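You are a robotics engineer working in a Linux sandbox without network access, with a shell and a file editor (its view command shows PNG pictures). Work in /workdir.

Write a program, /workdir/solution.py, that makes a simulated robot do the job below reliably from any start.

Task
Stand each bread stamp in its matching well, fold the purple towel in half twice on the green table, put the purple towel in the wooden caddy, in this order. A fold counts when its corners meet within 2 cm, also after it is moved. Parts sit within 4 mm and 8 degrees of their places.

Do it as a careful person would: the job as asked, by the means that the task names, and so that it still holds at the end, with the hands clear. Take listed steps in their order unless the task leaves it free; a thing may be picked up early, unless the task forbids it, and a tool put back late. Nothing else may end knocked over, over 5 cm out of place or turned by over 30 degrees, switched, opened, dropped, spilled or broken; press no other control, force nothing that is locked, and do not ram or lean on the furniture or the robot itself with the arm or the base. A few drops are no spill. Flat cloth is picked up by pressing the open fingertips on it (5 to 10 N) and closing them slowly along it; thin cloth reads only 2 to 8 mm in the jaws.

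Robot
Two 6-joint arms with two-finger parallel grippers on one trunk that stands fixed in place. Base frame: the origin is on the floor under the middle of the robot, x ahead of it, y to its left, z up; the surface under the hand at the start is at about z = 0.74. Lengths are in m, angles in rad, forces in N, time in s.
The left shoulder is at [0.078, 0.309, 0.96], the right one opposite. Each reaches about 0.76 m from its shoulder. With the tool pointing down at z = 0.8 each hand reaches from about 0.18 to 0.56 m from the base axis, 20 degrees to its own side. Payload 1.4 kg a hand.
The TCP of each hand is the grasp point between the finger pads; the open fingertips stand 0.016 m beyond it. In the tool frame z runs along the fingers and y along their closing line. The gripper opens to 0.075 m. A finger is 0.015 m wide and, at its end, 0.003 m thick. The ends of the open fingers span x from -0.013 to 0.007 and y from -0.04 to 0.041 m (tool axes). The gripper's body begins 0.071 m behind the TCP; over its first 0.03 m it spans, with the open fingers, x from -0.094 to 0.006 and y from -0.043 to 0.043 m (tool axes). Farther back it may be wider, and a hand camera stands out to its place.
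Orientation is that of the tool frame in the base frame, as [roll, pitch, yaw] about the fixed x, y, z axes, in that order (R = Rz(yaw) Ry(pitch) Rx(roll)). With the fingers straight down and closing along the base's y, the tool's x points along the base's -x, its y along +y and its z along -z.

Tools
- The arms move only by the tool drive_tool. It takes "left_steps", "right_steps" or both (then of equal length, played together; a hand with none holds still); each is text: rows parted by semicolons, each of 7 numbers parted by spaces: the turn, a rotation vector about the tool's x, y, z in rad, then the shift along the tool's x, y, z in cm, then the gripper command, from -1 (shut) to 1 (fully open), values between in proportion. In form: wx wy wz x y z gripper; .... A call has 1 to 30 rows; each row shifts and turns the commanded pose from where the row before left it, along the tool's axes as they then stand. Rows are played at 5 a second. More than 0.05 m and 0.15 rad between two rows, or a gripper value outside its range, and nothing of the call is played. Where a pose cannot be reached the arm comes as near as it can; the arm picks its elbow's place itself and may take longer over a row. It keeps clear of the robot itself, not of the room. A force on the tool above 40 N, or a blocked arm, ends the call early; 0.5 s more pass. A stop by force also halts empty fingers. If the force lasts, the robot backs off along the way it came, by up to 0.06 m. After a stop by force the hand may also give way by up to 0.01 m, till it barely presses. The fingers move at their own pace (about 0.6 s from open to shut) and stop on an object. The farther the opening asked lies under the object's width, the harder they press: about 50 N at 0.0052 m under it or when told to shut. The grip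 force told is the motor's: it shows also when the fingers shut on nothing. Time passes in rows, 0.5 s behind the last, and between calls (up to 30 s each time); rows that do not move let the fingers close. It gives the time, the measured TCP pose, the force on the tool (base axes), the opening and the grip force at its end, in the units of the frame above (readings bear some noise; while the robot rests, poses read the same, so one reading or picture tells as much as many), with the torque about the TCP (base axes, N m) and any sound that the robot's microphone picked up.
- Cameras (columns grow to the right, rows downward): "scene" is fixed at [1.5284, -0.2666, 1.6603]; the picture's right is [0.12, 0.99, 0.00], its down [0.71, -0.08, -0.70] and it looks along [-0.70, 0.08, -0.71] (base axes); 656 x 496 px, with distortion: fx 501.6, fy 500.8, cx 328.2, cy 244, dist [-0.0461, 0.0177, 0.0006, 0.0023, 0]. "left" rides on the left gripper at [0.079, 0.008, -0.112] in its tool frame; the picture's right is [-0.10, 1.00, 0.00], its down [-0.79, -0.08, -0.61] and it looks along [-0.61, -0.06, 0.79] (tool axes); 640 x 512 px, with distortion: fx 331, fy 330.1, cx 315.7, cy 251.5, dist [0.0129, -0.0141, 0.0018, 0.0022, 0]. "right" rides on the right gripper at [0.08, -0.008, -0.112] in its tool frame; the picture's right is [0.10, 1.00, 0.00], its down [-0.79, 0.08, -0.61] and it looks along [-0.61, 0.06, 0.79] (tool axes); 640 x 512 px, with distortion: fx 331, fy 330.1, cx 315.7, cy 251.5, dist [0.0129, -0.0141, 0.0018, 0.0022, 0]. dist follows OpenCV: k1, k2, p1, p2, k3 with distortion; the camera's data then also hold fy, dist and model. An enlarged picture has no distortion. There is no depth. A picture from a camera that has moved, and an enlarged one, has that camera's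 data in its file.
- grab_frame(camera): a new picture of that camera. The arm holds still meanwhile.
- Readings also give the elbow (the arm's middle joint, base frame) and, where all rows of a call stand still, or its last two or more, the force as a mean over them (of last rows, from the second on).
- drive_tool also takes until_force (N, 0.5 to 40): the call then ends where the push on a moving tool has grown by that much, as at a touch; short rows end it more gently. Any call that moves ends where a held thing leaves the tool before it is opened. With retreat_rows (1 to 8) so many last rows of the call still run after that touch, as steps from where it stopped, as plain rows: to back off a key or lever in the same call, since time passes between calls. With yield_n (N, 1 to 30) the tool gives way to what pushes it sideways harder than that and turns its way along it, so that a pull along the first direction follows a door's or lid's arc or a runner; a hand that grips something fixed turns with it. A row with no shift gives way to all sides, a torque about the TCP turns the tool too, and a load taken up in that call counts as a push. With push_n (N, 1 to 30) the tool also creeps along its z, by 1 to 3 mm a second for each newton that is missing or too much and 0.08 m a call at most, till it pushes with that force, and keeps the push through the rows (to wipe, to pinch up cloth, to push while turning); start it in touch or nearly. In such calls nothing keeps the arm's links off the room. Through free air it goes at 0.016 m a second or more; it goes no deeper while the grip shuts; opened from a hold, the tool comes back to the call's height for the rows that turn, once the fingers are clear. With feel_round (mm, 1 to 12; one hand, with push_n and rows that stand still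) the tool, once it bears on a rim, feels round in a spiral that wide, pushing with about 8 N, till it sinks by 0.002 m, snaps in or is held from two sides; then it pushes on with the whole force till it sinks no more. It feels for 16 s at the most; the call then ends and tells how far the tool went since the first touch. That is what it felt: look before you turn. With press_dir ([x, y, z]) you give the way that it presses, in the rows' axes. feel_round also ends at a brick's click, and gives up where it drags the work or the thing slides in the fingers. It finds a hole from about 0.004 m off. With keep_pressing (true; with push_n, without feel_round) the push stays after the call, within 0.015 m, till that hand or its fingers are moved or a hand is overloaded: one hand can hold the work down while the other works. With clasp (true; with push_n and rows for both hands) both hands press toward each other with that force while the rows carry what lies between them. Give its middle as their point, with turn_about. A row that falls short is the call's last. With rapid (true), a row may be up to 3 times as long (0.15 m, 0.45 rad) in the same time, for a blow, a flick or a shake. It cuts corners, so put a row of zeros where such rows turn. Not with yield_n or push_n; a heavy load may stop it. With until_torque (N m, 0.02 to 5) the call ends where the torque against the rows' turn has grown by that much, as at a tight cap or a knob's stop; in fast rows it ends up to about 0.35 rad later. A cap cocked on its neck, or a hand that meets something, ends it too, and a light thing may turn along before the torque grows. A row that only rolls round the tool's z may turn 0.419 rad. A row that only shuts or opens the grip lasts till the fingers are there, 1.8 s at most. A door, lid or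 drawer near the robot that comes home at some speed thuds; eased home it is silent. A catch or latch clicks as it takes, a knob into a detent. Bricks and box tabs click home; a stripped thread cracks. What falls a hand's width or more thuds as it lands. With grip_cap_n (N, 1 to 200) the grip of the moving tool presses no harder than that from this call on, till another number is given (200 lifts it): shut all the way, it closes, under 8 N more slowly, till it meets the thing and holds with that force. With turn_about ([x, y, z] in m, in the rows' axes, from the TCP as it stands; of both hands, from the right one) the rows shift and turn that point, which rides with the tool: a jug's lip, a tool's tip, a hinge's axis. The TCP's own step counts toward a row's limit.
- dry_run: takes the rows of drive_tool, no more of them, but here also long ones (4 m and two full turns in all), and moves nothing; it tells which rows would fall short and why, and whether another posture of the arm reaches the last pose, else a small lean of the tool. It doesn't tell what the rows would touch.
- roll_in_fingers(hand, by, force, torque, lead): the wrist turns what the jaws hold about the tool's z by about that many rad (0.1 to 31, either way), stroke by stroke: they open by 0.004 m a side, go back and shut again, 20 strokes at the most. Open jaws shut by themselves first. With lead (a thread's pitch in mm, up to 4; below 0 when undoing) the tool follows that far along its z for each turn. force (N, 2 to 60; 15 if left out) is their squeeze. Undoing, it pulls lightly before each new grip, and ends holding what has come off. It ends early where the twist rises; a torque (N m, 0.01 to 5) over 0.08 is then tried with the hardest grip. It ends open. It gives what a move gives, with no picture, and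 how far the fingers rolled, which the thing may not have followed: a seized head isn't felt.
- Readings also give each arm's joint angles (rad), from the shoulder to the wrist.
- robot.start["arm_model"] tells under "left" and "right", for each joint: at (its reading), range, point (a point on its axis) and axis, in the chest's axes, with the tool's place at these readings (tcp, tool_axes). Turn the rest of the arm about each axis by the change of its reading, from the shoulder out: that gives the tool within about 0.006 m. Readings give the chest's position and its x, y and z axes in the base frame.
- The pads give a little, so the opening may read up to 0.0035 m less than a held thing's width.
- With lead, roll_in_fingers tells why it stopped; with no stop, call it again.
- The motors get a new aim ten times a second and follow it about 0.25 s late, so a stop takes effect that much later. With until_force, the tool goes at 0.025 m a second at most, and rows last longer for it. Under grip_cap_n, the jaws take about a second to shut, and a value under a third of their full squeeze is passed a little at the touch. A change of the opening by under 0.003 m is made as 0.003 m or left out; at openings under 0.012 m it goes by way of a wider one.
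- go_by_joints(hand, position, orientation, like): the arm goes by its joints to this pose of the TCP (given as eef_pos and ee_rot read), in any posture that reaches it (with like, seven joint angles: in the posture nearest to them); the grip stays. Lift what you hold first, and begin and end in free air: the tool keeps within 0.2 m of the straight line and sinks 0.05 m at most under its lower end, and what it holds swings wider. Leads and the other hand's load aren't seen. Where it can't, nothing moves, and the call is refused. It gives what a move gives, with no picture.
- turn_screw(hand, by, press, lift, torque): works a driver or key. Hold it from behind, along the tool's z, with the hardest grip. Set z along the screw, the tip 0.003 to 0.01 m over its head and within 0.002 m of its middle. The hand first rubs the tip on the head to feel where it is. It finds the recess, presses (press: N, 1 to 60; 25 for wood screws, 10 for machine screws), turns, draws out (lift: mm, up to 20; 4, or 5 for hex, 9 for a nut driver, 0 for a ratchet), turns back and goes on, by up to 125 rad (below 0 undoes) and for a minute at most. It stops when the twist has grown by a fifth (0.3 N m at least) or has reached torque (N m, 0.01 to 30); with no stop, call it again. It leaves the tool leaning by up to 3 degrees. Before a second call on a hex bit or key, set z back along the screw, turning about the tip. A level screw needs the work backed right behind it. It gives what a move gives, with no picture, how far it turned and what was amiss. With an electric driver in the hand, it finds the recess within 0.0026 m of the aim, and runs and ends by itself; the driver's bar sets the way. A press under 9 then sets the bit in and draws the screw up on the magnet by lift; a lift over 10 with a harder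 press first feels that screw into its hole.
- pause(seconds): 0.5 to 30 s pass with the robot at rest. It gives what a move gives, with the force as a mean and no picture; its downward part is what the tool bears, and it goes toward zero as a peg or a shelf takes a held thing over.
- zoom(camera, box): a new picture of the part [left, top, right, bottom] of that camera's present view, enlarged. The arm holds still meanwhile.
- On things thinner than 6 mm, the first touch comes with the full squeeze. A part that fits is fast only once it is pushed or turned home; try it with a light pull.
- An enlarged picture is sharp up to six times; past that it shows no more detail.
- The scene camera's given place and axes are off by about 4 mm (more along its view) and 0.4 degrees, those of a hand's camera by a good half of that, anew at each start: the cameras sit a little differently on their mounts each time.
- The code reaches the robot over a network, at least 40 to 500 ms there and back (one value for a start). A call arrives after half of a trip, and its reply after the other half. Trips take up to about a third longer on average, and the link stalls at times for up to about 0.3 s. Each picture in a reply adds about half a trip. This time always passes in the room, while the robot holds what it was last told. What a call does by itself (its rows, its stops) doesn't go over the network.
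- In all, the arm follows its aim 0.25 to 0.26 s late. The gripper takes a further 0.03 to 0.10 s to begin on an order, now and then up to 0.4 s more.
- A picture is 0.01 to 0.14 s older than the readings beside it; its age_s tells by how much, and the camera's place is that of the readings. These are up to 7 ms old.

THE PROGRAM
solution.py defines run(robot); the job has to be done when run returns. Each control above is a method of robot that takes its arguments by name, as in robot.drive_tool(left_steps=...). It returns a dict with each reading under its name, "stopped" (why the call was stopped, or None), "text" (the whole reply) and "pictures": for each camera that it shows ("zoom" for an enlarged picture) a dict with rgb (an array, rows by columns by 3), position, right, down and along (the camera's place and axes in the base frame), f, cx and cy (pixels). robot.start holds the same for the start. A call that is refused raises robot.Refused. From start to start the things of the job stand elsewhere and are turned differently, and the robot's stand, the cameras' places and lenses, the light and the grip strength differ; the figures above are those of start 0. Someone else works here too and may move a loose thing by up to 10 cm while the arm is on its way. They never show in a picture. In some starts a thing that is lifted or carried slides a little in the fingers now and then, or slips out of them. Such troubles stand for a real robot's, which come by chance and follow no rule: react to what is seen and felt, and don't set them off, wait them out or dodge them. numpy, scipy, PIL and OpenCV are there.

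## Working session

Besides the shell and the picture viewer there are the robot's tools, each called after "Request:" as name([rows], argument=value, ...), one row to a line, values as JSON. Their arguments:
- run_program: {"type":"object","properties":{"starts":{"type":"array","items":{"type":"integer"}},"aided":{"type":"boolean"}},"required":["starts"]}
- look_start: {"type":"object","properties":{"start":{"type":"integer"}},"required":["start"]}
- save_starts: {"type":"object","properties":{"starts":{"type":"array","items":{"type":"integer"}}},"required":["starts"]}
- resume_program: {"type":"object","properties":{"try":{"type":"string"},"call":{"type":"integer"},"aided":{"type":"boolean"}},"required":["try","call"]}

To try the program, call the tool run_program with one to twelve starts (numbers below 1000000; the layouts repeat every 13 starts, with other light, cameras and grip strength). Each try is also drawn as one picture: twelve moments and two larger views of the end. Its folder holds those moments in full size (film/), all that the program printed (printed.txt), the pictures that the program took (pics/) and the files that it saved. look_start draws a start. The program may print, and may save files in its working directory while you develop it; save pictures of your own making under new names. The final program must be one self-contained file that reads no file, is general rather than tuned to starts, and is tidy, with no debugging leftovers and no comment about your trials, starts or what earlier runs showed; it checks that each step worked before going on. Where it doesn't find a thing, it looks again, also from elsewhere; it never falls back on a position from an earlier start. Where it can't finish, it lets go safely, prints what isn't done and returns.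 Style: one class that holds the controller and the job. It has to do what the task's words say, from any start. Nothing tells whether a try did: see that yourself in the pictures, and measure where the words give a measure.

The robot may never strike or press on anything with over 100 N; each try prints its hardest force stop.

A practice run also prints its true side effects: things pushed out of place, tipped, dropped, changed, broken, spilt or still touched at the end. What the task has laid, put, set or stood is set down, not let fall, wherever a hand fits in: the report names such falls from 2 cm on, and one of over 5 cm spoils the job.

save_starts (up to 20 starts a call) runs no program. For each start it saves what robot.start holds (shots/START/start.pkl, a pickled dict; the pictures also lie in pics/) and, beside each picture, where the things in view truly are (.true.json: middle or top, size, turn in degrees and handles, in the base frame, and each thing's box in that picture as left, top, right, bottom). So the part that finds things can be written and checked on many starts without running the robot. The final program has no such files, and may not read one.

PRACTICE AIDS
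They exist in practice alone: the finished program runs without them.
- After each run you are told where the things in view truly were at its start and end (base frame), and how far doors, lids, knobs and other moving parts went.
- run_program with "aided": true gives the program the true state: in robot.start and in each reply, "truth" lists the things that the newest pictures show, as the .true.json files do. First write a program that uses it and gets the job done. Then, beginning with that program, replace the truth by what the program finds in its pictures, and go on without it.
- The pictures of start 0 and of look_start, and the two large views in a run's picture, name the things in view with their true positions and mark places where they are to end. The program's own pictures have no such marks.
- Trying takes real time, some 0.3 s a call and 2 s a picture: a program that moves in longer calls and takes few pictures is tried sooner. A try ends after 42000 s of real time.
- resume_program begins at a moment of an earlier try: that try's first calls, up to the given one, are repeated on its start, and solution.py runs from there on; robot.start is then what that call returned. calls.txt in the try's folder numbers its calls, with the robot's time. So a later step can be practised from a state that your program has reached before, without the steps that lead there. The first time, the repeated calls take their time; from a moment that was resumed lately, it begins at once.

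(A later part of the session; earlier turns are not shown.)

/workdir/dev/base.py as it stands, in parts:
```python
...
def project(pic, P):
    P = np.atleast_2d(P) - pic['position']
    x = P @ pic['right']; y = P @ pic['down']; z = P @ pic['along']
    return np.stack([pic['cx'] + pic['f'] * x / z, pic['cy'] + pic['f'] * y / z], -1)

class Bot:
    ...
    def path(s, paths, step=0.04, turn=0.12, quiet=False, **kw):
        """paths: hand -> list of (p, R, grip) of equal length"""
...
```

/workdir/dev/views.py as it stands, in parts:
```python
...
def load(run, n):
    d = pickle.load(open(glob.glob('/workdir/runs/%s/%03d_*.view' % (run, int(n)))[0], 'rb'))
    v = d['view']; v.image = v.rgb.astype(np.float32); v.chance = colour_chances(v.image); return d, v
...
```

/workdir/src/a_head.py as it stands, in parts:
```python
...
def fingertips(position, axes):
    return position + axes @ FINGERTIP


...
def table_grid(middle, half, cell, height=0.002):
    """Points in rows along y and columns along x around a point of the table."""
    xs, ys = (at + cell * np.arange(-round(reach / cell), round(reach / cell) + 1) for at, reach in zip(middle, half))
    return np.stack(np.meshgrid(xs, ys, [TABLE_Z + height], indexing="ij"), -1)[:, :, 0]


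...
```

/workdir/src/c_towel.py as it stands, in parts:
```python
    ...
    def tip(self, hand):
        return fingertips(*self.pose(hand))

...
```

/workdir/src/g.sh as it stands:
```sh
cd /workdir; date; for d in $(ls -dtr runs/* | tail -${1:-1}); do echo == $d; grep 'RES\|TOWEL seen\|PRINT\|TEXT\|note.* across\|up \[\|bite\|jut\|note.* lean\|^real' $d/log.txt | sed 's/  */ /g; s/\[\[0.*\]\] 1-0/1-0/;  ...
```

Request:
run_program(starts=[1001,1003,1005,1006,1012,1013], aided=true)

```text
start 1001: the program ran to its end; ended at 203 s after 98 calls; force stops 0; side effects: none; picture: runs/156_start1001/film.png
truly, at the start (base frame, m): wooden caddy middle [0.476, 0.097, 0.755], turned 89.0 degrees; smallest bread stamp middle [0.487, 0.3, 0.796], turned 90.0 degrees; small bread stamp middle [0.647, 0.314, 0.796], turned 8.0 degrees; medium bread stamp middle [0.314, 0.441, 0.757], turned -160.0 degrees; large bread stamp middle [0.426, 0.3, 0.796], turned 90.0 degrees; largest bread stamp middle [0.559, 0.333, 0.796], turned -11.0 degrees; purple towel middle [0.459, -0.414, 0.74], its own corners [[0.664, -0.215, 0.741], [0.353, -0.155, 0.742], [0.262, -0.606, 0.741], [0.573, -0.655, 0.715]], 100% lying open; green table top [0.67, -0.03, 0.74], turned 90.0 degrees; wooden caddy top [0.476, 0.061, 0.748], turned 89.0 degrees; stamp board middle [0.49, 0.3, 0.745], turned 90.0 degrees
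truly, at the end (base frame, m): wooden caddy middle [0.476, 0.097, 0.755], turned 89.0 degrees; smallest bread stamp middle [0.487, 0.3, 0.796], turned 90.0 degrees; small bread stamp middle [0.647, 0.314, 0.796], turned 8.0 degrees; medium bread stamp middle [0.314, 0.441, 0.757], turned -160.0 degrees; large bread stamp middle [0.426, 0.3, 0.796], turned 90.0 degrees; largest bread stamp middle [0.559, 0.333, 0.796], turned -11.0 degrees; purple towel middle [0.48, 0.057, 0.752], its own corners [[0.363, -0.014, 0.749], [0.364, -0.021, 0.752], [0.382, -0.015, 0.752], [0.38, -0.021, 0.755]], 26% lying open; green table top [0.67, -0.03, 0.74], turned 90.0 degrees; wooden caddy top [0.476, 0.061, 0.748], turned 89.0 degrees; stamp board middle [0.49, 0.3, 0.745], turned 90.0 degrees
truly, parts that move: noodle machine crank turns from 0 (shut) to 360 (open) degrees: -0 at the start, -0 to -0 on the way, -0 at the end

start 1003: the program crashed; ended at 174 s after 90 calls; force stops 0; side effects: bc towel is still touched; picture: runs/156_start1003/film.png
truly, at the start (base frame, m): wooden caddy middle [0.47, 0.19, 0.755], turned 90.0 degrees; smallest bread stamp middle [0.493, 0.374, 0.796], turned -91.0 degrees; small bread stamp middle [0.628, 0.4, 0.796], turned 91.0 degrees; medium bread stamp middle [0.335, 0.413, 0.796], turned -56.0 degrees; large bread stamp middle [0.475, 0.545, 0.759], turned 2.0 degrees; largest bread stamp middle [0.557, 0.398, 0.796], turned 91.0 degrees; purple towel middle [0.407, -0.353, 0.736], its own corners [[0.596, -0.141, 0.741], [0.281, -0.103, 0.742], [0.254, -0.528, 0.69], [0.537, -0.535, 0.675]], 93% lying open; green table top [0.67, 0.07, 0.74], turned 90.0 degrees; wooden caddy top [0.47, 0.154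, 0.748], turned 90.0 degrees; stamp board middle [0.493, 0.397, 0.745], turned 91.0 degrees; iron middle [0.43, 0.95, 0.935], turned 90.0 degrees; creased white napkin middle [0.128, 0.951, 0.86], its own corners [[0.282, 0.813, 0.86], [0.285, 1.075, 0.86], [-0.018, 1.083, 0.86], [-0.021, 0.821, 0.86]], 100% lying open
truly, at the end (base frame, m): wooden caddy middle [0.47, 0.19, 0.755], turned 90.0 degrees; smallest bread stamp middle [0.493, 0.374, 0.796], turned -91.0 degrees; small bread stamp middle [0.628, 0.4, 0.796], turned 91.0 degrees; medium bread stamp middle [0.335, 0.413, 0.796], turned -56.0 degrees; large bread stamp middle [0.475, 0.545, 0.759], turned 2.0 degrees; largest bread stamp middle [0.557, 0.398, 0.796], turned 91.0 degrees; purple towel middle [0.348, -0.058, 0.745], its own corners [[0.252, -0.146, 0.75], [0.252, -0.15, 0.756], [0.255, -0.146, 0.757], [0.257, -0.147, 0.757]], 26% lying open; green table top [0.67, 0.07, 0.74], turned 90.0 degrees; wooden caddy top [0.47, 0.154, 0.748], turned 90.0 degrees
truly, parts that move: noodle machine crank turns from 0 (shut) to 360 (open) degrees: -0 at the start, -0 to -0 on the way, -0 at the end
Traceback (most recent call last):
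  File "solution.py", line 1824, in run
    log('=====', step.__name__, j.robot.n, 'real', round(time.time() - T0)); step()
                                                                             ~~~~^^
  File "solution.py", line 1635, in stow_towel
    self.carry_in()
    ~~~~~~~~~~~~~^^
  File "solution.py", line 1608, in carry_in
    tilt = self.scoop(LEFT, hem.edge, X)
  File "solution.py", line 1539, in scoop
    self.lead({hand: up}, 0.01)
    ~~~~~~~~~^^^^^^^^^^^^^^^^^^
  File "solution.py", line 753, in lead
    raise Trouble(f"a hand was stopped: {stop}")
<run_path>.Trouble: a hand was stopped: stopped in row 4 (left hand): the held thing left the tool; the commanded pose is now the measured one

start 1005: the program ran to its end; ended at 214 s after 98 calls; force stops 0; side effects: none; picture: runs/156_start1005/film.png
truly, at the start (base frame, m): wooden caddy middle [0.47, 0.19, 0.755], turned 90.0 degrees; smallest bread stamp middle [0.479, 0.393, 0.796], turned 92.0 degrees; small bread stamp middle [0.612, 0.428, 0.796], turned 101.0 degrees; medium bread stamp middle [0.341, 0.416, 0.796], turned -164.0 degrees; large bread stamp middle [0.418, 0.391, 0.796], turned 92.0 degrees; largest bread stamp middle [0.546, 0.395, 0.796], turned 92.0 degrees; purple towel middle [0.457, -0.304, 0.741], its own corners [[0.643, -0.087, 0.741], [0.329, -0.055, 0.742], [0.278, -0.513, 0.741], [0.593, -0.545, 0.74]], 100% lying open; green table top [0.67, 0.07, 0.74], turned 90.0 degrees; wooden caddy top [0.47, 0.154, 0.748], turned 90.0 degrees; stamp board middle [0.482, 0.393, 0.745], turned 92.0 degrees
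truly, at the end (base frame, m): wooden caddy middle [0.47, 0.19, 0.755], turned 90.0 degrees; smallest bread stamp middle [0.479, 0.393, 0.796], turned 92.0 degrees; small bread stamp middle [0.612, 0.428, 0.796], turned 101.0 degrees; medium bread stamp middle [0.341, 0.416, 0.796], turned -164.0 degrees; large bread stamp middle [0.418, 0.391, 0.796], turned 92.0 degrees; largest bread stamp middle [0.546, 0.395, 0.796], turned 92.0 degrees; purple towel middle [0.466, 0.156, 0.752], its own corners [[0.366, 0.078, 0.749], [0.363, 0.075, 0.751], [0.359, 0.076, 0.752], [0.362, 0.071, 0.754]], 26% lying open; green table top [0.67, 0.07, 0.74], turned 90.0 degrees; wooden caddy top [0.47, 0.154, 0.748], turned 90.0 degrees; stamp board middle [0.482, 0.393, 0.745], turned 92.0 degrees
truly, parts that move: noodle machine crank turns from 0 (shut) to 360 (open) degrees: -0 at the start, -0 to -0 on the way, -0 at the end

start 1006: the program crashed; ended at 148 s after 82 calls; force stops 0; side effects: none; picture: runs/156_start1006/film.png
truly, at the start (base frame, m): wooden caddy middle [0.52, 0.24, 0.755], turned 90.0 degrees; smallest bread stamp middle [0.541, 0.426, 0.796], turned -157.0 degrees; small bread stamp middle [0.774, 0.491, 0.755], turned -108.0 degrees; medium bread stamp middle [0.382, 0.438, 0.796], turned 47.0 degrees; large bread stamp middle [0.475, 0.438, 0.796], turned -77.0 degrees; largest bread stamp middle [0.6, 0.453, 0.796], turned 92.0 degrees; purple towel middle [0.512, -0.275, 0.74], its own corners [[0.678, -0.043, 0.741], [0.361, -0.037, 0.742], [0.351, -0.497, 0.734], [0.667, -0.501, 0.73]], 100% lying open; green table top [0.72, 0.12, 0.74], turned 90.0 degrees; wooden caddy top [0.52, 0.204, 0.748], turned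 90.0 degrees; stamp board middle [0.536, 0.451, 0.745], turned 92.0 degrees
truly, at the end (base frame, m): wooden caddy middle [0.52, 0.24, 0.755], turned 90.0 degrees; smallest bread stamp middle [0.541, 0.426, 0.796], turned -157.0 degrees; small bread stamp middle [0.774, 0.491, 0.755], turned -108.0 degrees; medium bread stamp middle [0.382, 0.438, 0.796], turned 47.0 degrees; large bread stamp middle [0.475, 0.438, 0.796], turned -77.0 degrees; largest bread stamp middle [0.6, 0.453, 0.796], turned 92.0 degrees; purple towel middle [0.415, -0.287, 0.74], its own corners [[0.345, -0.053, 0.741], [0.34, -0.056, 0.744], [0.344, -0.498, 0.716], [0.343, -0.493, 0.711]], 50% lying open; green table top [0.72, 0.12, 0.74], turned 90.0 degrees; wooden caddy top [0.52, 0.204, 0.748], turned 90.0 degrees; noodle machine crank middle [0.626, -0.794, 0.927], turned to -0.0 degrees (shut 0.0, open 360.0); stamp board middle [0.536, 0.451, 0.745], turned 92.0 degrees
truly, parts that move: noodle machine crank turns from 0 (shut) to 360 (open) degrees: -0 at the start, -0 to -0 on the way, -0 at the end
Traceback (most recent call last):
  File "solution.py", line 1824, in run
    log('=====', step.__name__, j.robot.n, 'real', round(time.time() - T0)); step()
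                                                                             ~~~~^^
  File "solution.py", line 1553, in fold_across
    strip, hem = self.hem_over_edge(RIGHT, self.find_strip, 0.1, Y, 0.072)
                 ~~~~~~~~~~~~~~~~~~^^^^^^^^^^^^^^^^^^^^^^^^^^^^^^^^^^^^^^^
  File "solution.py", line 1509, in hem_over_edge
    hem = self.see_hem(hand, cloth, inward, inset) if -0.04 < (middle - self.table_corner) @ inward < 0.11 else None
          ~~~~~~~~~~~~^^^^^^^^^^^^^^^^^^^^^^^^^^^^
  File "solution.py", line 1500, in see_hem
    raise Trouble("the towel is not where it was")
<run_path>.Trouble: the towel is not where it was

start 1012: the program ran to its end; ended at 206 s after 99 calls; force stops 0; side effects: none; picture: runs/156_start1012/film.png
truly, at the start (base frame, m): wooden caddy middle [0.52, 0.19, 0.755], turned 90.0 degrees; smallest bread stamp middle [0.531, 0.396, 0.796], turned 90.0 degrees; small bread stamp middle [0.661, 0.51, 0.756], turned -175.0 degrees; medium bread stamp middle [0.385, 0.414, 0.796], turned -115.0 degrees; large bread stamp middle [0.47, 0.396, 0.796], turned 90.0 degrees; largest bread stamp middle [0.593, 0.374, 0.796], turned -87.0 degrees; purple towel middle [0.479, -0.318, 0.74], its own corners [[0.659, -0.096, 0.741], [0.343, -0.072, 0.742], [0.307, -0.532, 0.741], [0.622, -0.553, 0.73]], 100% lying open; green table top [0.72, 0.07, 0.74], turned 90.0 degrees; wooden caddy top [0.52, 0.154, 0.748], turned 90.0 degrees; stamp board middle [0.534, 0.396, 0.745], turned 90.0 degrees
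truly, at the end (base frame, m): wooden caddy middle [0.457, 0.192, 0.755], turned 90.0 degrees; smallest bread stamp middle [0.531, 0.396, 0.796], turned 90.0 degrees; small bread stamp middle [0.661, 0.51, 0.756], turned -175.0 degrees; medium bread stamp middle [0.385, 0.414, 0.796], turned -115.0 degrees; large bread stamp middle [0.47, 0.396, 0.796], turned 90.0 degrees; largest bread stamp middle [0.593, 0.374, 0.796], turned -87.0 degrees; purple towel middle [0.46, 0.157, 0.752], its own corners [[0.352, 0.081, 0.749], [0.354, 0.073, 0.75], [0.356, 0.077, 0.752], [0.361, 0.071, 0.754]], 26% lying open; green table top [0.72, 0.07, 0.74], turned 90.0 degrees; wooden caddy top [0.457, 0.156, 0.748], turned 90.0 degrees; stamp board middle [0.534, 0.396, 0.745], turned 90.0 degrees
truly, parts that move: noodle machine crank turns from 0 (shut) to 360 (open) degrees: -0 at the start, -0 to -0 on the way, -0 at the end

start 1013: the program ran to its end; ended at 224 s after 114 calls; force stops 0; side effects: none; picture: runs/156_start1013/film.png
truly, at the start (base frame, m): wooden caddy middle [0.47, 0.14, 0.755], turned 90.0 degrees; smallest bread stamp middle [0.495, 0.346, 0.796], turned 87.0 degrees; small bread stamp middle [0.657, 0.445, 0.755], turned -15.0 degrees; medium bread stamp middle [0.348, 0.49, 0.757], turned 4.0 degrees; large bread stamp middle [0.435, 0.384, 0.796], turned 110.0 degrees; largest bread stamp middle [0.57, 0.37, 0.796], turned 2.0 degrees; purple towel middle [0.466, -0.408, 0.737], its own corners [[0.58, -0.149, 0.741], [0.269, -0.211, 0.742], [0.357, -0.593, 0.663], [0.666, -0.597, 0.728]], 94% lying open; green table top [0.67, 0.02, 0.74], turned 90.0 degrees; wooden caddy top [0.47, 0.104, 0.748],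 turned 90.0 degrees; stamp board middle [0.498, 0.346, 0.745], turned 87.0 degrees
truly, at the end (base frame, m): wooden caddy middle [0.47, 0.14, 0.755], turned 90.0 degrees; smallest bread stamp middle [0.495, 0.346, 0.796], turned 87.0 degrees; small bread stamp middle [0.657, 0.445, 0.755], turned -15.0 degrees; medium bread stamp middle [0.348, 0.49, 0.757], turned 4.0 degrees; large bread stamp middle [0.435, 0.384, 0.796], turned 110.0 degrees; largest bread stamp middle [0.57, 0.37, 0.796], turned 2.0 degrees; purple towel middle [0.473, 0.107, 0.752], its own corners [[0.365, 0.033, 0.749], [0.367, 0.026, 0.75], [0.367, 0.028, 0.752], [0.37, 0.023, 0.754]], 26% lying open; green table top [0.67, 0.02, 0.74], turned 90.0 degrees; wooden caddy top [0.47, 0.104, 0.748], turned 90.0 degrees; stamp board middle [0.498, 0.346, 0.745], turned 87.0 degrees
truly, parts that move: noodle machine crank turns from 0 (shut) to 360 (open) degrees: -0 at the start, -0 to -0 on the way, -0 at the end
```

```bash
cd /workdir && sh src/g.sh 6
```

```text
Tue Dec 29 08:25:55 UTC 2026
== runs/156_start1006
#21 lean 3.1416
#27 lean 0.32
#29 across 0.0036 along -0.0109 
#30 across -0.011 along -0.008 
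#36 up [-0.088 0.0245 0.0755 0.1258] w 0.0019 lean 0.3408 room 0.0889
#37 up [-0.083 -0.0337 0.0243 0.071 0.119 ] w 0.0019 lean 0.0121 room 0.571
#39 across -0.018 along -0.015 
#45 up [-0.0847 -0.0352 0.0228 0.0685 0.116 ] w 0.0019 lean 0.0058 room 0.5915
#47 across -0.0144 along -0.015 
#53 up [-0.0842 -0.0347 0.0268 0.0718 0.1193] w 0.0019 lean 0.0061 room 0.6107
 #57 1-0, 2-3 [-5 -3 3] [1 3 2] top 0.756 open 0.52
 #66 1-0, 2-3 [-6 -3 3] [ 1 -8 7] top 0.756 open 0.5
 #74 1-0, 2-3 [-5 -3 3] [ 0 -4 2] top 0.756 open 0.47
 #80 1-0, 2-3 [-5 -3 3] [ 1 -5 5] top 0.756 open 0.5
  File "solution.py", line 1509, in hem_over_edge
    hem = self.see_hem(hand, cloth, inward, inset) if -0.04 < (middle - self.table_corner) @ inward < 0.11 else None
  File "solution.py", line 1500, in see_hem
    raise Trouble("the towel is not where it was")
<run_path>.Trouble: the towel is not where it was
== runs/156_start1003
#21 lean 3.1416
#27 lean 0.12
#29 across 0.0025 along -0.0116 
#30 across -0.0144 along -0.0117 
#36 up [-0.0872 -0.0357 0.0275 0.078 0.1273] w 0.0022 lean 0.1301 room 0.1088
#37 up [-0.0867 -0.036 0.0258 0.0718 0.1195] w 0.002 lean 0.0106 room 0.8335
 #41 1-0, 2-3 [-6 1 2] [2 3 2] top 0.756 open 0.52
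 #50 1-0, 2-3 [-5 0 2] [2 3 3] top 0.756 open 0.52
#63 bite 0.0162 aside 0.0739 tail [ 0.2882 -0.0846 0.74 ] drawn -0.0012 w 0.0026
RES B #63 [9 2 1] [4 2 3] [ 8 -38 43] [ 7 -43 48] tip [ 75. -53. 44.]
 #67 at [ 0.295 -0.083 0.741] loop,closed,up [ 5 -1 7] [3 0 3] [ 0 -5 2] max 9 top 0.769 open 0.26
 #74 at [ 0.303 -0.156 0.741] loop,closed,up [ 6 -1 7] [ 3 -1 3] [ 0 -5 2] max 9 top 0.768 open 0.27
 #84 at [ 0.262 -0.151 0.741] loop,closed,up [ 7 -2 7] [ 4 -2 3] [ 0 -5 2] max 10 top 0.768 open 0.26
 TEXT 90 stopped in row 4 (left hand): the held thing left the tool; the commanded pose is now the measured one
  File "solution.py", line 1539, in scoop
    self.lead({hand: up}, 0.01)
  File "solution.py", line 753, in lead
    raise Trouble(f"a hand was stopped: {stop}")
<run_path>.Trouble: a hand was stopped: stopped in row 4 (left hand): the held thing left the tool; the commanded pose is now the measured one
== runs/156_start1012
#21 lean 3.1416
#27 lean 0.32
#29 across 0.005 along -0.0098 
#30 across -0.0144 along -0.0068 
#36 up [-0.0875 -0.0357 0.0015 0.027 0.0773 0.1273] w 0.0021 lean 0.3602 room 0.1209
#37 up [-0.0842 -0.0345 0.0265 0.0743 0.1233] w 0.0021 lean 0.0073 room 0.7866
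 #41 1-0, 2-3 [-6 0 2] [4 2 2] top 0.756 open 0.52
 #50 1-0, 2-3 [-6 0 2] [4 1 4] top 0.756 open 0.52
#63 bite 0.0147 aside 0.0727 tail [ 0.3345 -0.0833 0.74 ] drawn -0.0033 w 0.0025
RES B #63 [11 0 1] [5 0 3] [ 12 -35 39] [ 8 -39 42] tip [ 72. -52. 45.]
 #67 at [ 0.342 -0.083 0.741] loop,closed,up [ 3 -5 6] [1 0 3] [ 0 -6 2] max 8 top 0.767 open 0.27
 #74 at [ 0.36 -0.165 0.741] loop,closed,up [ 4 -5 5] [1 0 3] [ 0 -5 2] max 8 top 0.768 open 0.27
 #85 at [ 0.311 -0.142 0.741] loop,closed,up [ 4 -4 5] [1 0 3] [ 0 -5 2] max 8 top 0.767 open 0.27
 #99 at [0.352 0.081 0.749] loop,closed,up [ 9 -10 5] [ 4 -4 3] [ 2 -8 1] max 14 top 0.772 open 0.26
#99 length 0.2335 breadth 0.1625 miss [0.0015 0.0027 0. ] angle -0.0302 jut [-0.0173 -0.0086]
real 1037.0772352218628
== runs/156_start1001
#21 lean 3.1416
#27 lean 0.42
#29 across 0.0106 along -0.0101 
#30 across -0.0067 along -0.0097 
#35 up [-0.0885 -0.0367 0.0028 0.0268 0.0775 0.1268] w 0.0018 lean 0.4785 room 0.1084
#36 up [-0.1218 -0.0875 -0.036 0.024 0.0728 0.1225] w 0.0019 lean 0.0067 room 0.9028
 #40 1-0, 2-3 [-5 -1 2] [3 3 2] top 0.756 open 0.52
 #50 1-0, 2-3 [-5 -1 2] [3 1 7] top 0.756 open 0.52
#63 bite 0.0174 aside 0.074 tail [ 0.2886 -0.1929 0.74 ] drawn -0.0836 w 0.0026
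RES B #63 [ 9 -4 1] [ 4 -5 3] [ 13 -42 48] [ 9 -43 54] tip [ 73. -56. 44.]
 #67 at [ 0.295 -0.194 0.741] loop,closed,up [20 -1 6] [19 3 3] [ 2 -5 2] max 21 top 0.768 open 0.26
 #74 at [ 0.303 -0.251 0.741] loop,closed,up [21 -1 6] [19 3 3] [ 1 -5 2] max 22 top 0.768 open 0.27
 #84 at [ 0.255 -0.23 0.739] loop,closed,up [20 -2 8] [19 3 5] [ 1 -5 4] max 22 top 0.768 open 0.26
 #98 at [ 0.363 -0.014 0.749] loop,closed,up [17 -7 6] [19 -1 3] [ 1 -7 3] max 19 top 0.778 open 0.26
#98 length 0.2232 breadth 0.1636 miss [ 0.0044 -0.0018 -0. ] angle -0.0424 jut [-0.0186 -0.0077]
real 1046.434315919876
== runs/156_start1005
#21 lean 3.1416
#27 lean 0.32
#29 across 0.0027 along -0.0105 
#30 across -0.0219 along -0.0076 
#36 up [-0.086 -0.0362 -0.0007 0.0293 0.0795] w 0.002 lean 0.3348 room 0.11
#37 up [-0.0847 -0.0357 0.023 0.07 0.1188] w 0.002 lean 0.0019 room 0.7773
 #41 1-0, 2-3 [-5 -1 3] [3 2 2] top 0.756 open 0.52
 #50 1-0, 2-3 [-4 -1 3] [3 1 6] top 0.756 open 0.52
#63 bite 0.0158 aside 0.0724 tail [ 0.2855 -0.0849 0.74 ] drawn -0.0024 w 0.0028
RES B #63 [12 2 1] [8 1 4] [ 14 -32 42] [ 11 -44 54] tip [ 74. -52. 45.]
 #67 at [ 0.293 -0.084 0.741] loop,closed,up [-1 -3 5] [-3 0 2] [ 1 -4 2] max 6 top 0.766 open 0.27
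 #74 at [ 0.309 -0.165 0.741] loop,closed,up [ 0 -3 5] [-3 0 2] [ 2 -4 2] max 6 top 0.766 open 0.27
 #84 at [ 0.265 -0.14 0.741] loop,closed,up [ 0 -4 5] [-3 -1 2] [ 2 -5 2] max 6 top 0.766 open 0.27
 #98 at [0.366 0.078 0.749] loop,closed,up [-4 -7 5] [-7 -2 3] [-3 -3 2] max 9 top 0.772 open 0.26
#98 length 0.2285 breadth 0.1588 miss [-0.0061 0.0026 0. ] angle -0.0382 jut [-0.0147 -0.0096]
real 1098.008348941803
== runs/156_start1013
#21 lean 3.1416
#27 lean 0.34
#29 across 0.0038 along -0.0079 
#30 across -0.0051 along -0.0097 
#36 across -0.0097 along 0.0014 
#37 across -0.0106 along -0.0199 
#43 up [-0.0872 0.0298 0.081 ] w 0.0019 lean 0.3126 room 0.1117
#45 across -0.0107 along -0.0199 
#51 up [-0.0845 -0.0352 0.0268 0.0718 0.1198] w 0.0019 lean 0.0082 room 0.6929
 #55 1-0, 2-3 [-6 -4 3] [1 3 2] top 0.756 open 0.51
 #65 1-0, 2-3 [-7 -4 3] [1 2 4] top 0.756 open 0.51
#78 bite 0.0148 aside 0.0727 tail [ 0.2796 -0.139 0.74 ] drawn 0.0012 w 0.0022
RES B #78 [7 5 1] [0 1 4] [ 5 -38 44] [ 5 -44 56] tip [ 73. -51. 45.]
 #82 at [ 0.285 -0.135 0.741] loop,closed,up [ 3 -5 6] [ 3 -2 3] [ 4 -7 2] max 8 top 0.765 open 0.26
 #89 at [ 0.306 -0.208 0.741] loop,closed,up [ 4 -6 6] [ 4 -3 3] [ 4 -7 2] max 9 top 0.765 open 0.26
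 #100 at [ 0.259 -0.189 0.741] loop,closed,up [ 4 -5 6] [ 4 -2 3] [ 4 -6 2] max 9 top 0.765 open 0.26
 #114 at [0.365 0.033 0.749] loop,closed,up [ 5 -10 5] [ 2 -5 3] [ 2 -7 1] max 12 top 0.773 open 0.26
#114 length 0.2285 breadth 0.1595 miss [-0.0006 0.0026 0. ] angle -0.0133 jut [-0.0221 -0.0122]
real 1245.6740491390228
```

```bash
cd /workdir && grep -h "across" runs/156_*/log.txt | grep note | sed 's/  */ /g' | cut -c1-140; echo; grep -n "caddy_share\|CAL" runs/156_start1012/log.txt | sed 's/  */ /g' | cut -c1-170; echo; sed -n '/fold_across/,$p' runs/156_start1006/log.txt | grep -v routes | sed 's/  */ /g' | cut -c1-200; cat dev/views.py
```

```text
 note #29 across 0.0106 along -0.0101 stripes [-0.0985 -0.047 0.005 0.0563 0.1075]
 note #30 across -0.0067 along -0.0097 stripes [-0.1165 -0.059 -0.0075 0.043 0.0925]
 note #29 across 0.0025 along -0.0116 stripes [-0.1067 -0.0552 -0.003 0.0488 0.0998]
 note #30 across -0.0144 along -0.0117 stripes [-0.1102 -0.061 -0.011 0.0388 0.087 0.1328]
 note #29 across 0.0027 along -0.0105 stripes [-0.1052 -0.0535 -0.0017 0.05 0.1008]
 note #30 across -0.0219 along -0.0076 stripes [-0.1188 -0.069 -0.019 0.0303 0.0793 0.1283]
 note #29 across 0.0036 along -0.0109 stripes [-0.106 -0.0015 0.05 0.101 ]
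 note #30 across -0.011 along -0.008 stripes [-0.106 -0.0565 -0.0065 0.0423 0.0905]
 note #39 across -0.018 along -0.015 stripes [-0.0977 -0.0495 -0.0047 0.0353 0.083 0.1308]
 note #47 across -0.0144 along -0.015 stripes [-0.098 -0.0495 -0.0032 0.0393 0.0863 0.1323]
 note #29 across 0.005 along -0.0098 stripes [-0.104 -0.0522 -0.0005 0.0515 0.1023]
 note #30 across -0.0144 along -0.0068 stripes [-0.1132 -0.063 -0.0125 0.037 0.0863 0.133 ]
 note #29 across 0.0038 along -0.0079 stripes [-0.108 -0.058 0.0493 0.101 ]
 note #30 across -0.0051 along -0.0097 stripes [-0.1017 -0.0515 -0.001 0.0478 0.0965]
 note #36 across -0.0097 along 0.0014 stripes [-0.1115 -0.065 -0.017 0.034 0.0853]
 note #37 across -0.0106 along -0.0199 stripes [-0.1047 -0.0545 -0.0055 0.0453 0.0913]
 note #45 across -0.0107 along -0.0199 stripes [-0.0945 -0.0485 -0.0075 0.0885]

1:CAL off [0.0034 0.0001 0. ] yaw 0.0060078892155920405 corner [ 0.3174 -0.5439 0.74 ] chi 0.25 83 [ 2 0 -1 25 3 -32 8 0 -2 -1 2 2 -1 0 3] [ 1 4 2 38 38 10 7 5 -2 0 0 0 1
61: note #88 caddy_share 0.8465 moved [-0.063 0.0022 -0. ] shift [ 0 -44] score 0.44369998574256897

===== fold_across 57 real 618
TOWEL seen #58 [[0.341, 0.045, 0.741], [0.336, 0.042, 0.744], [0.34, -0.413, 0.743], [0.339, -0.416, 0.741]] 1-0, 2-3 [-5 -3 3] [1 3 2] top 0.756 open 0.52
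 note #60 rough [ 0.4182 -0.4266 0.74 ] side [ 0.3341 -0.3877 0.74 ] hem [ 0.4065 -0.4166 0.74 ] edge [ 0.4065 -0.4988 0.74 ]
 note #60 length 0.465 breadth 0.1575 angle -0.0129 short 0.0998 aside -0.0006
 note #60 slide [ 0. 0. -1.] jaws [1. 0. 0.] shift [ 0.0021 -0.0999 0. ] angle -0.0129
 note #63 lack -0.0007
TOWEL seen #66 [[0.348, -0.053, 0.741], [0.342, -0.056, 0.744], [0.345, -0.499, 0.717], [0.344, -0.491, 0.71]] 1-0, 2-3 [-6 -3 3] [ 1 -8 7] top 0.756 open 0.5
 note #68 rough [ 0.4233 -0.5241 0.74 ] side [ 0.3404 -0.4846 0.74 ] hem [ 0.4125 -0.4961 0.74 ] edge [ 0.4125 -0.4988 0.74 ]
 note #68 length 0.465 breadth 0.1574 angle -0.0063 short 0.0203 aside 0.0045
 note #68 slide [ 0. 0. -1.] jaws [1. 0. 0.] shift [-0.0039 -0.0203 0. ] angle -0.0063
 note #71 lack 0.0003
TOWEL seen #74 [[0.344, -0.072, 0.741], [0.339, -0.075, 0.744], [0.342, -0.492, 0.694], [0.342, -0.488, 0.692]] 1-0, 2-3 [-5 -3 3] [ 0 -4 2] top 0.756 open 0.47
 note #74 length 0.465 breadth 0.1576 angle -0.0069 short -0.0269 aside 0.0016
 note #74 slide [ 0. 0. -1.] jaws [1. 0. 0.] shift [-0.0007 0.0269 0. ] angle -0.0069
 note #77 lack 0.0005
TOWEL seen #80 [[0.345, -0.053, 0.741], [0.34, -0.056, 0.744], [0.344, -0.498, 0.716], [0.343, -0.493, 0.711]] 1-0, 2-3 [-5 -3 3] [ 1 -5 5] top 0.756 open 0.5
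 note #82 rough [ 0.4218 -0.5248 0.74 ] side [ 0.3389 -0.4857 0.74 ] hem [ 0.411 -0.4948 0.74 ] edge [ 0.411 -0.4988 0.74 ]
"""python dev/views.py run cols scale n n n : pictures of saved views with the strongest colour beside them"""
import sys, glob, pickle, numpy as np, cv2
sys.path.insert(0, '/workdir/dev')
from types import SimpleNamespace as Record
src = ''.join(open('/workdir/src/' + f).read() for f in ['a_head.py', 'a_stamps.py', 'a_clear.py'])
exec(src)
PAL = np.uint8([[255,0,0],[255,255,0],[255,255,255],[0,160,0],[0,0,255],[190,120,50],[130,220,170],[250,220,170],[70,70,70],[200,0,200]])
def load(run, n):
    d = pickle.load(open(glob.glob('/workdir/runs/%s/%03d_*.view' % (run, int(n)))[0], 'rb'))
    v = d['view']; v.image = v.rgb.astype(np.float32); v.chance = colour_chances(v.image); return d, v
if __name__ == '__main__':
    run, cols, scale = sys.argv[1], int(sys.argv[2]), float(sys.argv[3]); tiles = []
    for n in sys.argv[4:]:
        d, v = load(run, n); c = v.chance[:10]
        for im in (v.rgb, np.uint8(PAL[c.argmax(0)] * c.max(0)[..., None].clip(0, 1))):
            im = cv2.resize(im, (int(640 * scale), int(512 * scale)), interpolation=cv2.INTER_AREA).copy(); cv2.putText(im, n, (4, 16), 0, 0.5, (255, 255, 0)); tiles.append(im)
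    while len(tiles) % cols: tiles.append(tiles[0] * 0)
    cv2.imwrite('/workdir/v/a.png', np.vstack([np.hstack(tiles[i:i + cols]) for i in range(0, len(tiles), cols)])[..., ::-1])
```

```bash
cd /workdir && sed -n '/note #29/,/note #52/p' runs/156_start1013/log.txt | sed 's/  */ /g' | cut -c1-170; sed -n '31,37p' runs/156_start1013/calls.txt; python dev/views.py 156_start1001 2 0.75 63; cp v/a.png v/b.png;  python dev/views.py 156_start1013 4 0.5 29 30 36 37
```

```text
 note #29 across 0.0038 along -0.0079 stripes [-0.108 -0.058 0.0493 0.101 ]
 note #30 across -0.0051 along -0.0097 stripes [-0.1017 -0.0515 -0.001 0.0478 0.0965]
 note #31 misses [[-0.0007 0.0004 0. ]
 [-0.0022 -0.0011 0. ]]
 note #33 w [0. 0.] grip [38.5 38.5]
 note #36 across -0.0097 along 0.0014 stripes [-0.1115 -0.065 -0.017 0.034 0.0853]
 note #37 across -0.0106 along -0.0199 stripes [-0.1047 -0.0545 -0.0055 0.0453 0.0913]
 note #38 misses [[ 0.0003 -0.0002 0. ]
 [-0.0029 -0.0016 0. ]]
 note #39 misses [[-0.0015 0.001 0. ]
 [ 0.0012 -0.0005 0. ]]
 note #41 w [0.0019 0. ] grip [50.2 34.1]
 note #43 up [-0.0872 0.0298 0.081 ] w 0.0019 lean 0.3126 room 0.1117
 note #45 across -0.0107 along -0.0199 stripes [-0.0945 -0.0485 -0.0075 0.0885]
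 note #46 misses [[-0.0034 -0.0004 0. ]]
 note #47 misses [[ 0.001 -0.0016 0. ]]
 note #49 w [0.0019] grip [50.4]
 note #51 up [-0.0845 -0.0352 0.0268 0.0718 0.1198] w 0.0019 lean 0.0082 room 0.6929
 note #52 w [0.0019 0.0019] grip [50.3 49.9]
31 57.6 s drive_tool
32 61.9 s drive_tool
33 63.7 s drive_tool
34 64.9 s drive_tool
35 72.7 s drive_tool
36 72.7 s grab_frame
37 72.9 s grab_frame
```

View /workdir/v/b.png

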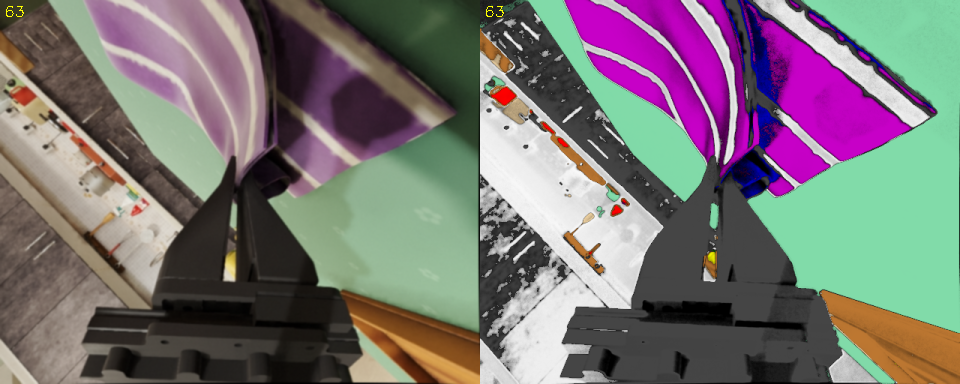

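View /workdir/v/a.png

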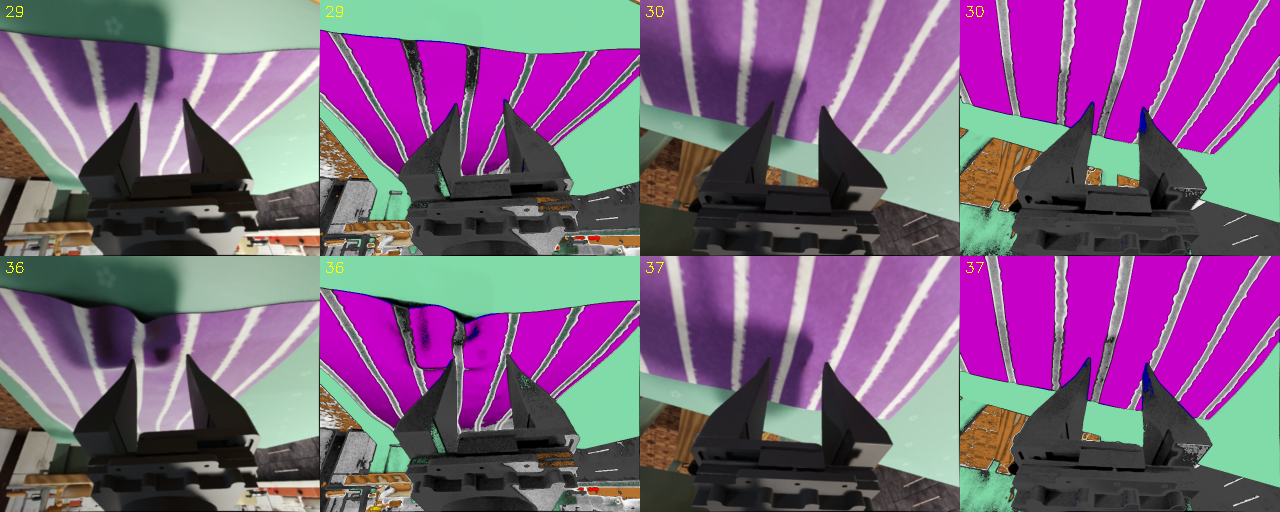

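```bash
cd /workdir && cat > dev/top.py <<'EOF'
"""python dev/top.py cols half run,n ... : views from above around the hand's fingertips"""
import sys; sys.path.insert(0, '/workdir/dev')
from views import *
cols, half = int(sys.argv[1]), float(sys.argv[2]); tiles = []
for a in sys.argv[3:]:
    run, *ns = a.split(',')
    for n in ns:
        d, v = load(run, n); A = v.R @ v.mount[0].T; tip = fingertips(v.t - A @ v.mount[1], A)
        g = table_grid(tip, (half, half), half / 160)[::-1, ::-1]
        im = cv2.remap(v.rgb, project(v, g).astype(np.float32), None, cv2.INTER_LINEAR).copy()
        cv2.drawMarker(im, (160, 160), (255, 0, 0)); cv2.putText(im, n + ' z%.3f' % tip[2], (4, 16), 0, 0.5, (255, 255, 0)); tiles.append(im)
while len(tiles) % cols: tiles.append(tiles[0] * 0)
cv2.imwrite('/workdir/v/a.png', np.vstack([np.hstack(tiles[i:i + cols]) for i in range(0, len(tiles), cols)])[..., ::-1])
EOF
python dev/top.py 4 0.2 156_start1013,29,30,37,45 156_start1006,29,30,39 156_start1001,63
```

```text
(no output)
```

View /workdir/v/a.png

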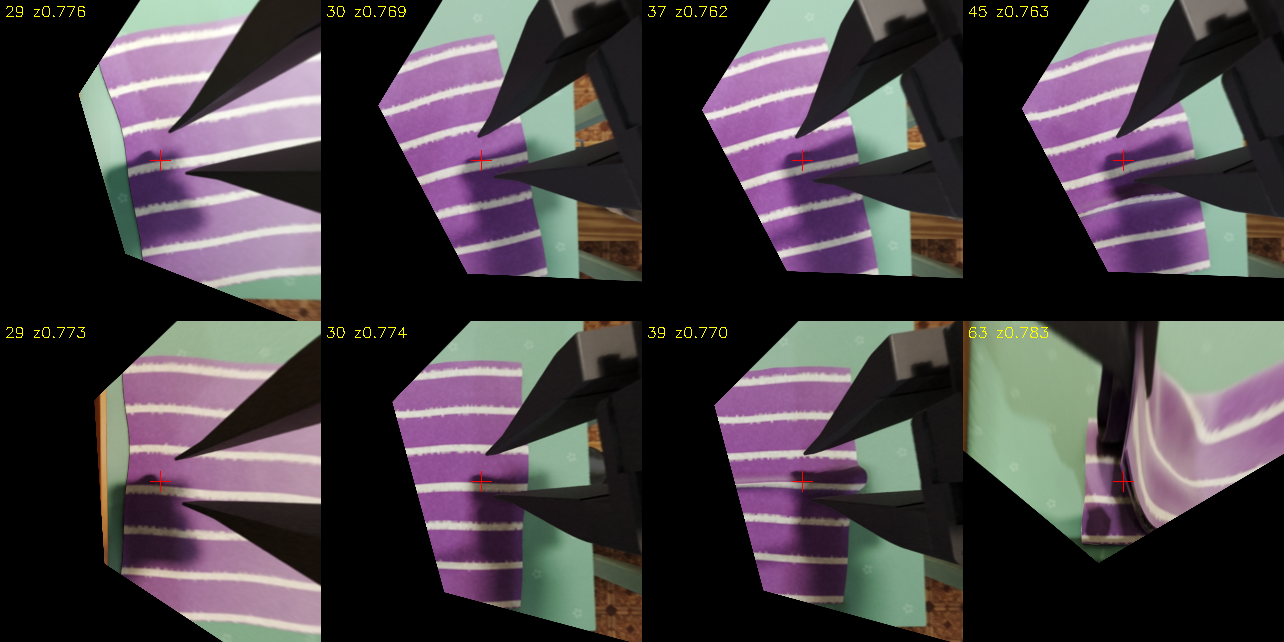

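```bash
cd /workdir && grep -h "TEXT" runs/*/log.txt | sed 's/ *TEXT [0-9]* //; s/[0-9][0-9.]*/N/g' | cut -c1-150 | sort | uniq -c | sort -rn | head -20
```

```text
     41 stops so far: N, the hardest at N N
      7 stopped in row N (left hand): the held thing left the tool; the commanded pose is now the measured one
      6 stopped in row N (right hand): the held thing left the tool; the commanded pose is now the measured one
      4   TEXT ['left hand out of reach, approached as far as the arm can: row N (row N: joint N at its end (N is at the shoulder); short by N m and N rad)'] 
      3 left hand out of reach, approached as far as the arm can: row N (row N: the arm can't take that pose from this posture; short by N m and N rad)
      2 stops so far: N, the hardest at N N stopped in row N (left hand): the force on the tool passed its limit at N N (the readings are from after the stop)
      2   TEXT ['left hand out of reach, approached as far as the arm can: row N (row N: the arm would meet the other arm; short by N m and N rad)'] ['stopped
      1 right hand out of reach, approached as far as the arm can: row N (row N: the arm would meet the other arm; short by N m and N rad)
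      1 right hand out of reach, approached as far as the arm can: row N (row N: joint N at its end (N is at the shoulder); short by N m and N rad)
      1 left hand out of reach, approached as far as the arm can: row N (row N: the arm would meet the robot's body; short by N m and N rad)
      1 left hand out of reach, approached as far as the arm can: row N (row N: joint N at its end (N is at the shoulder); short by N m and N rad)
      1 heard: thud stopped in row N (left hand): the held thing left the tool; the commanded pose is now the measured one
```

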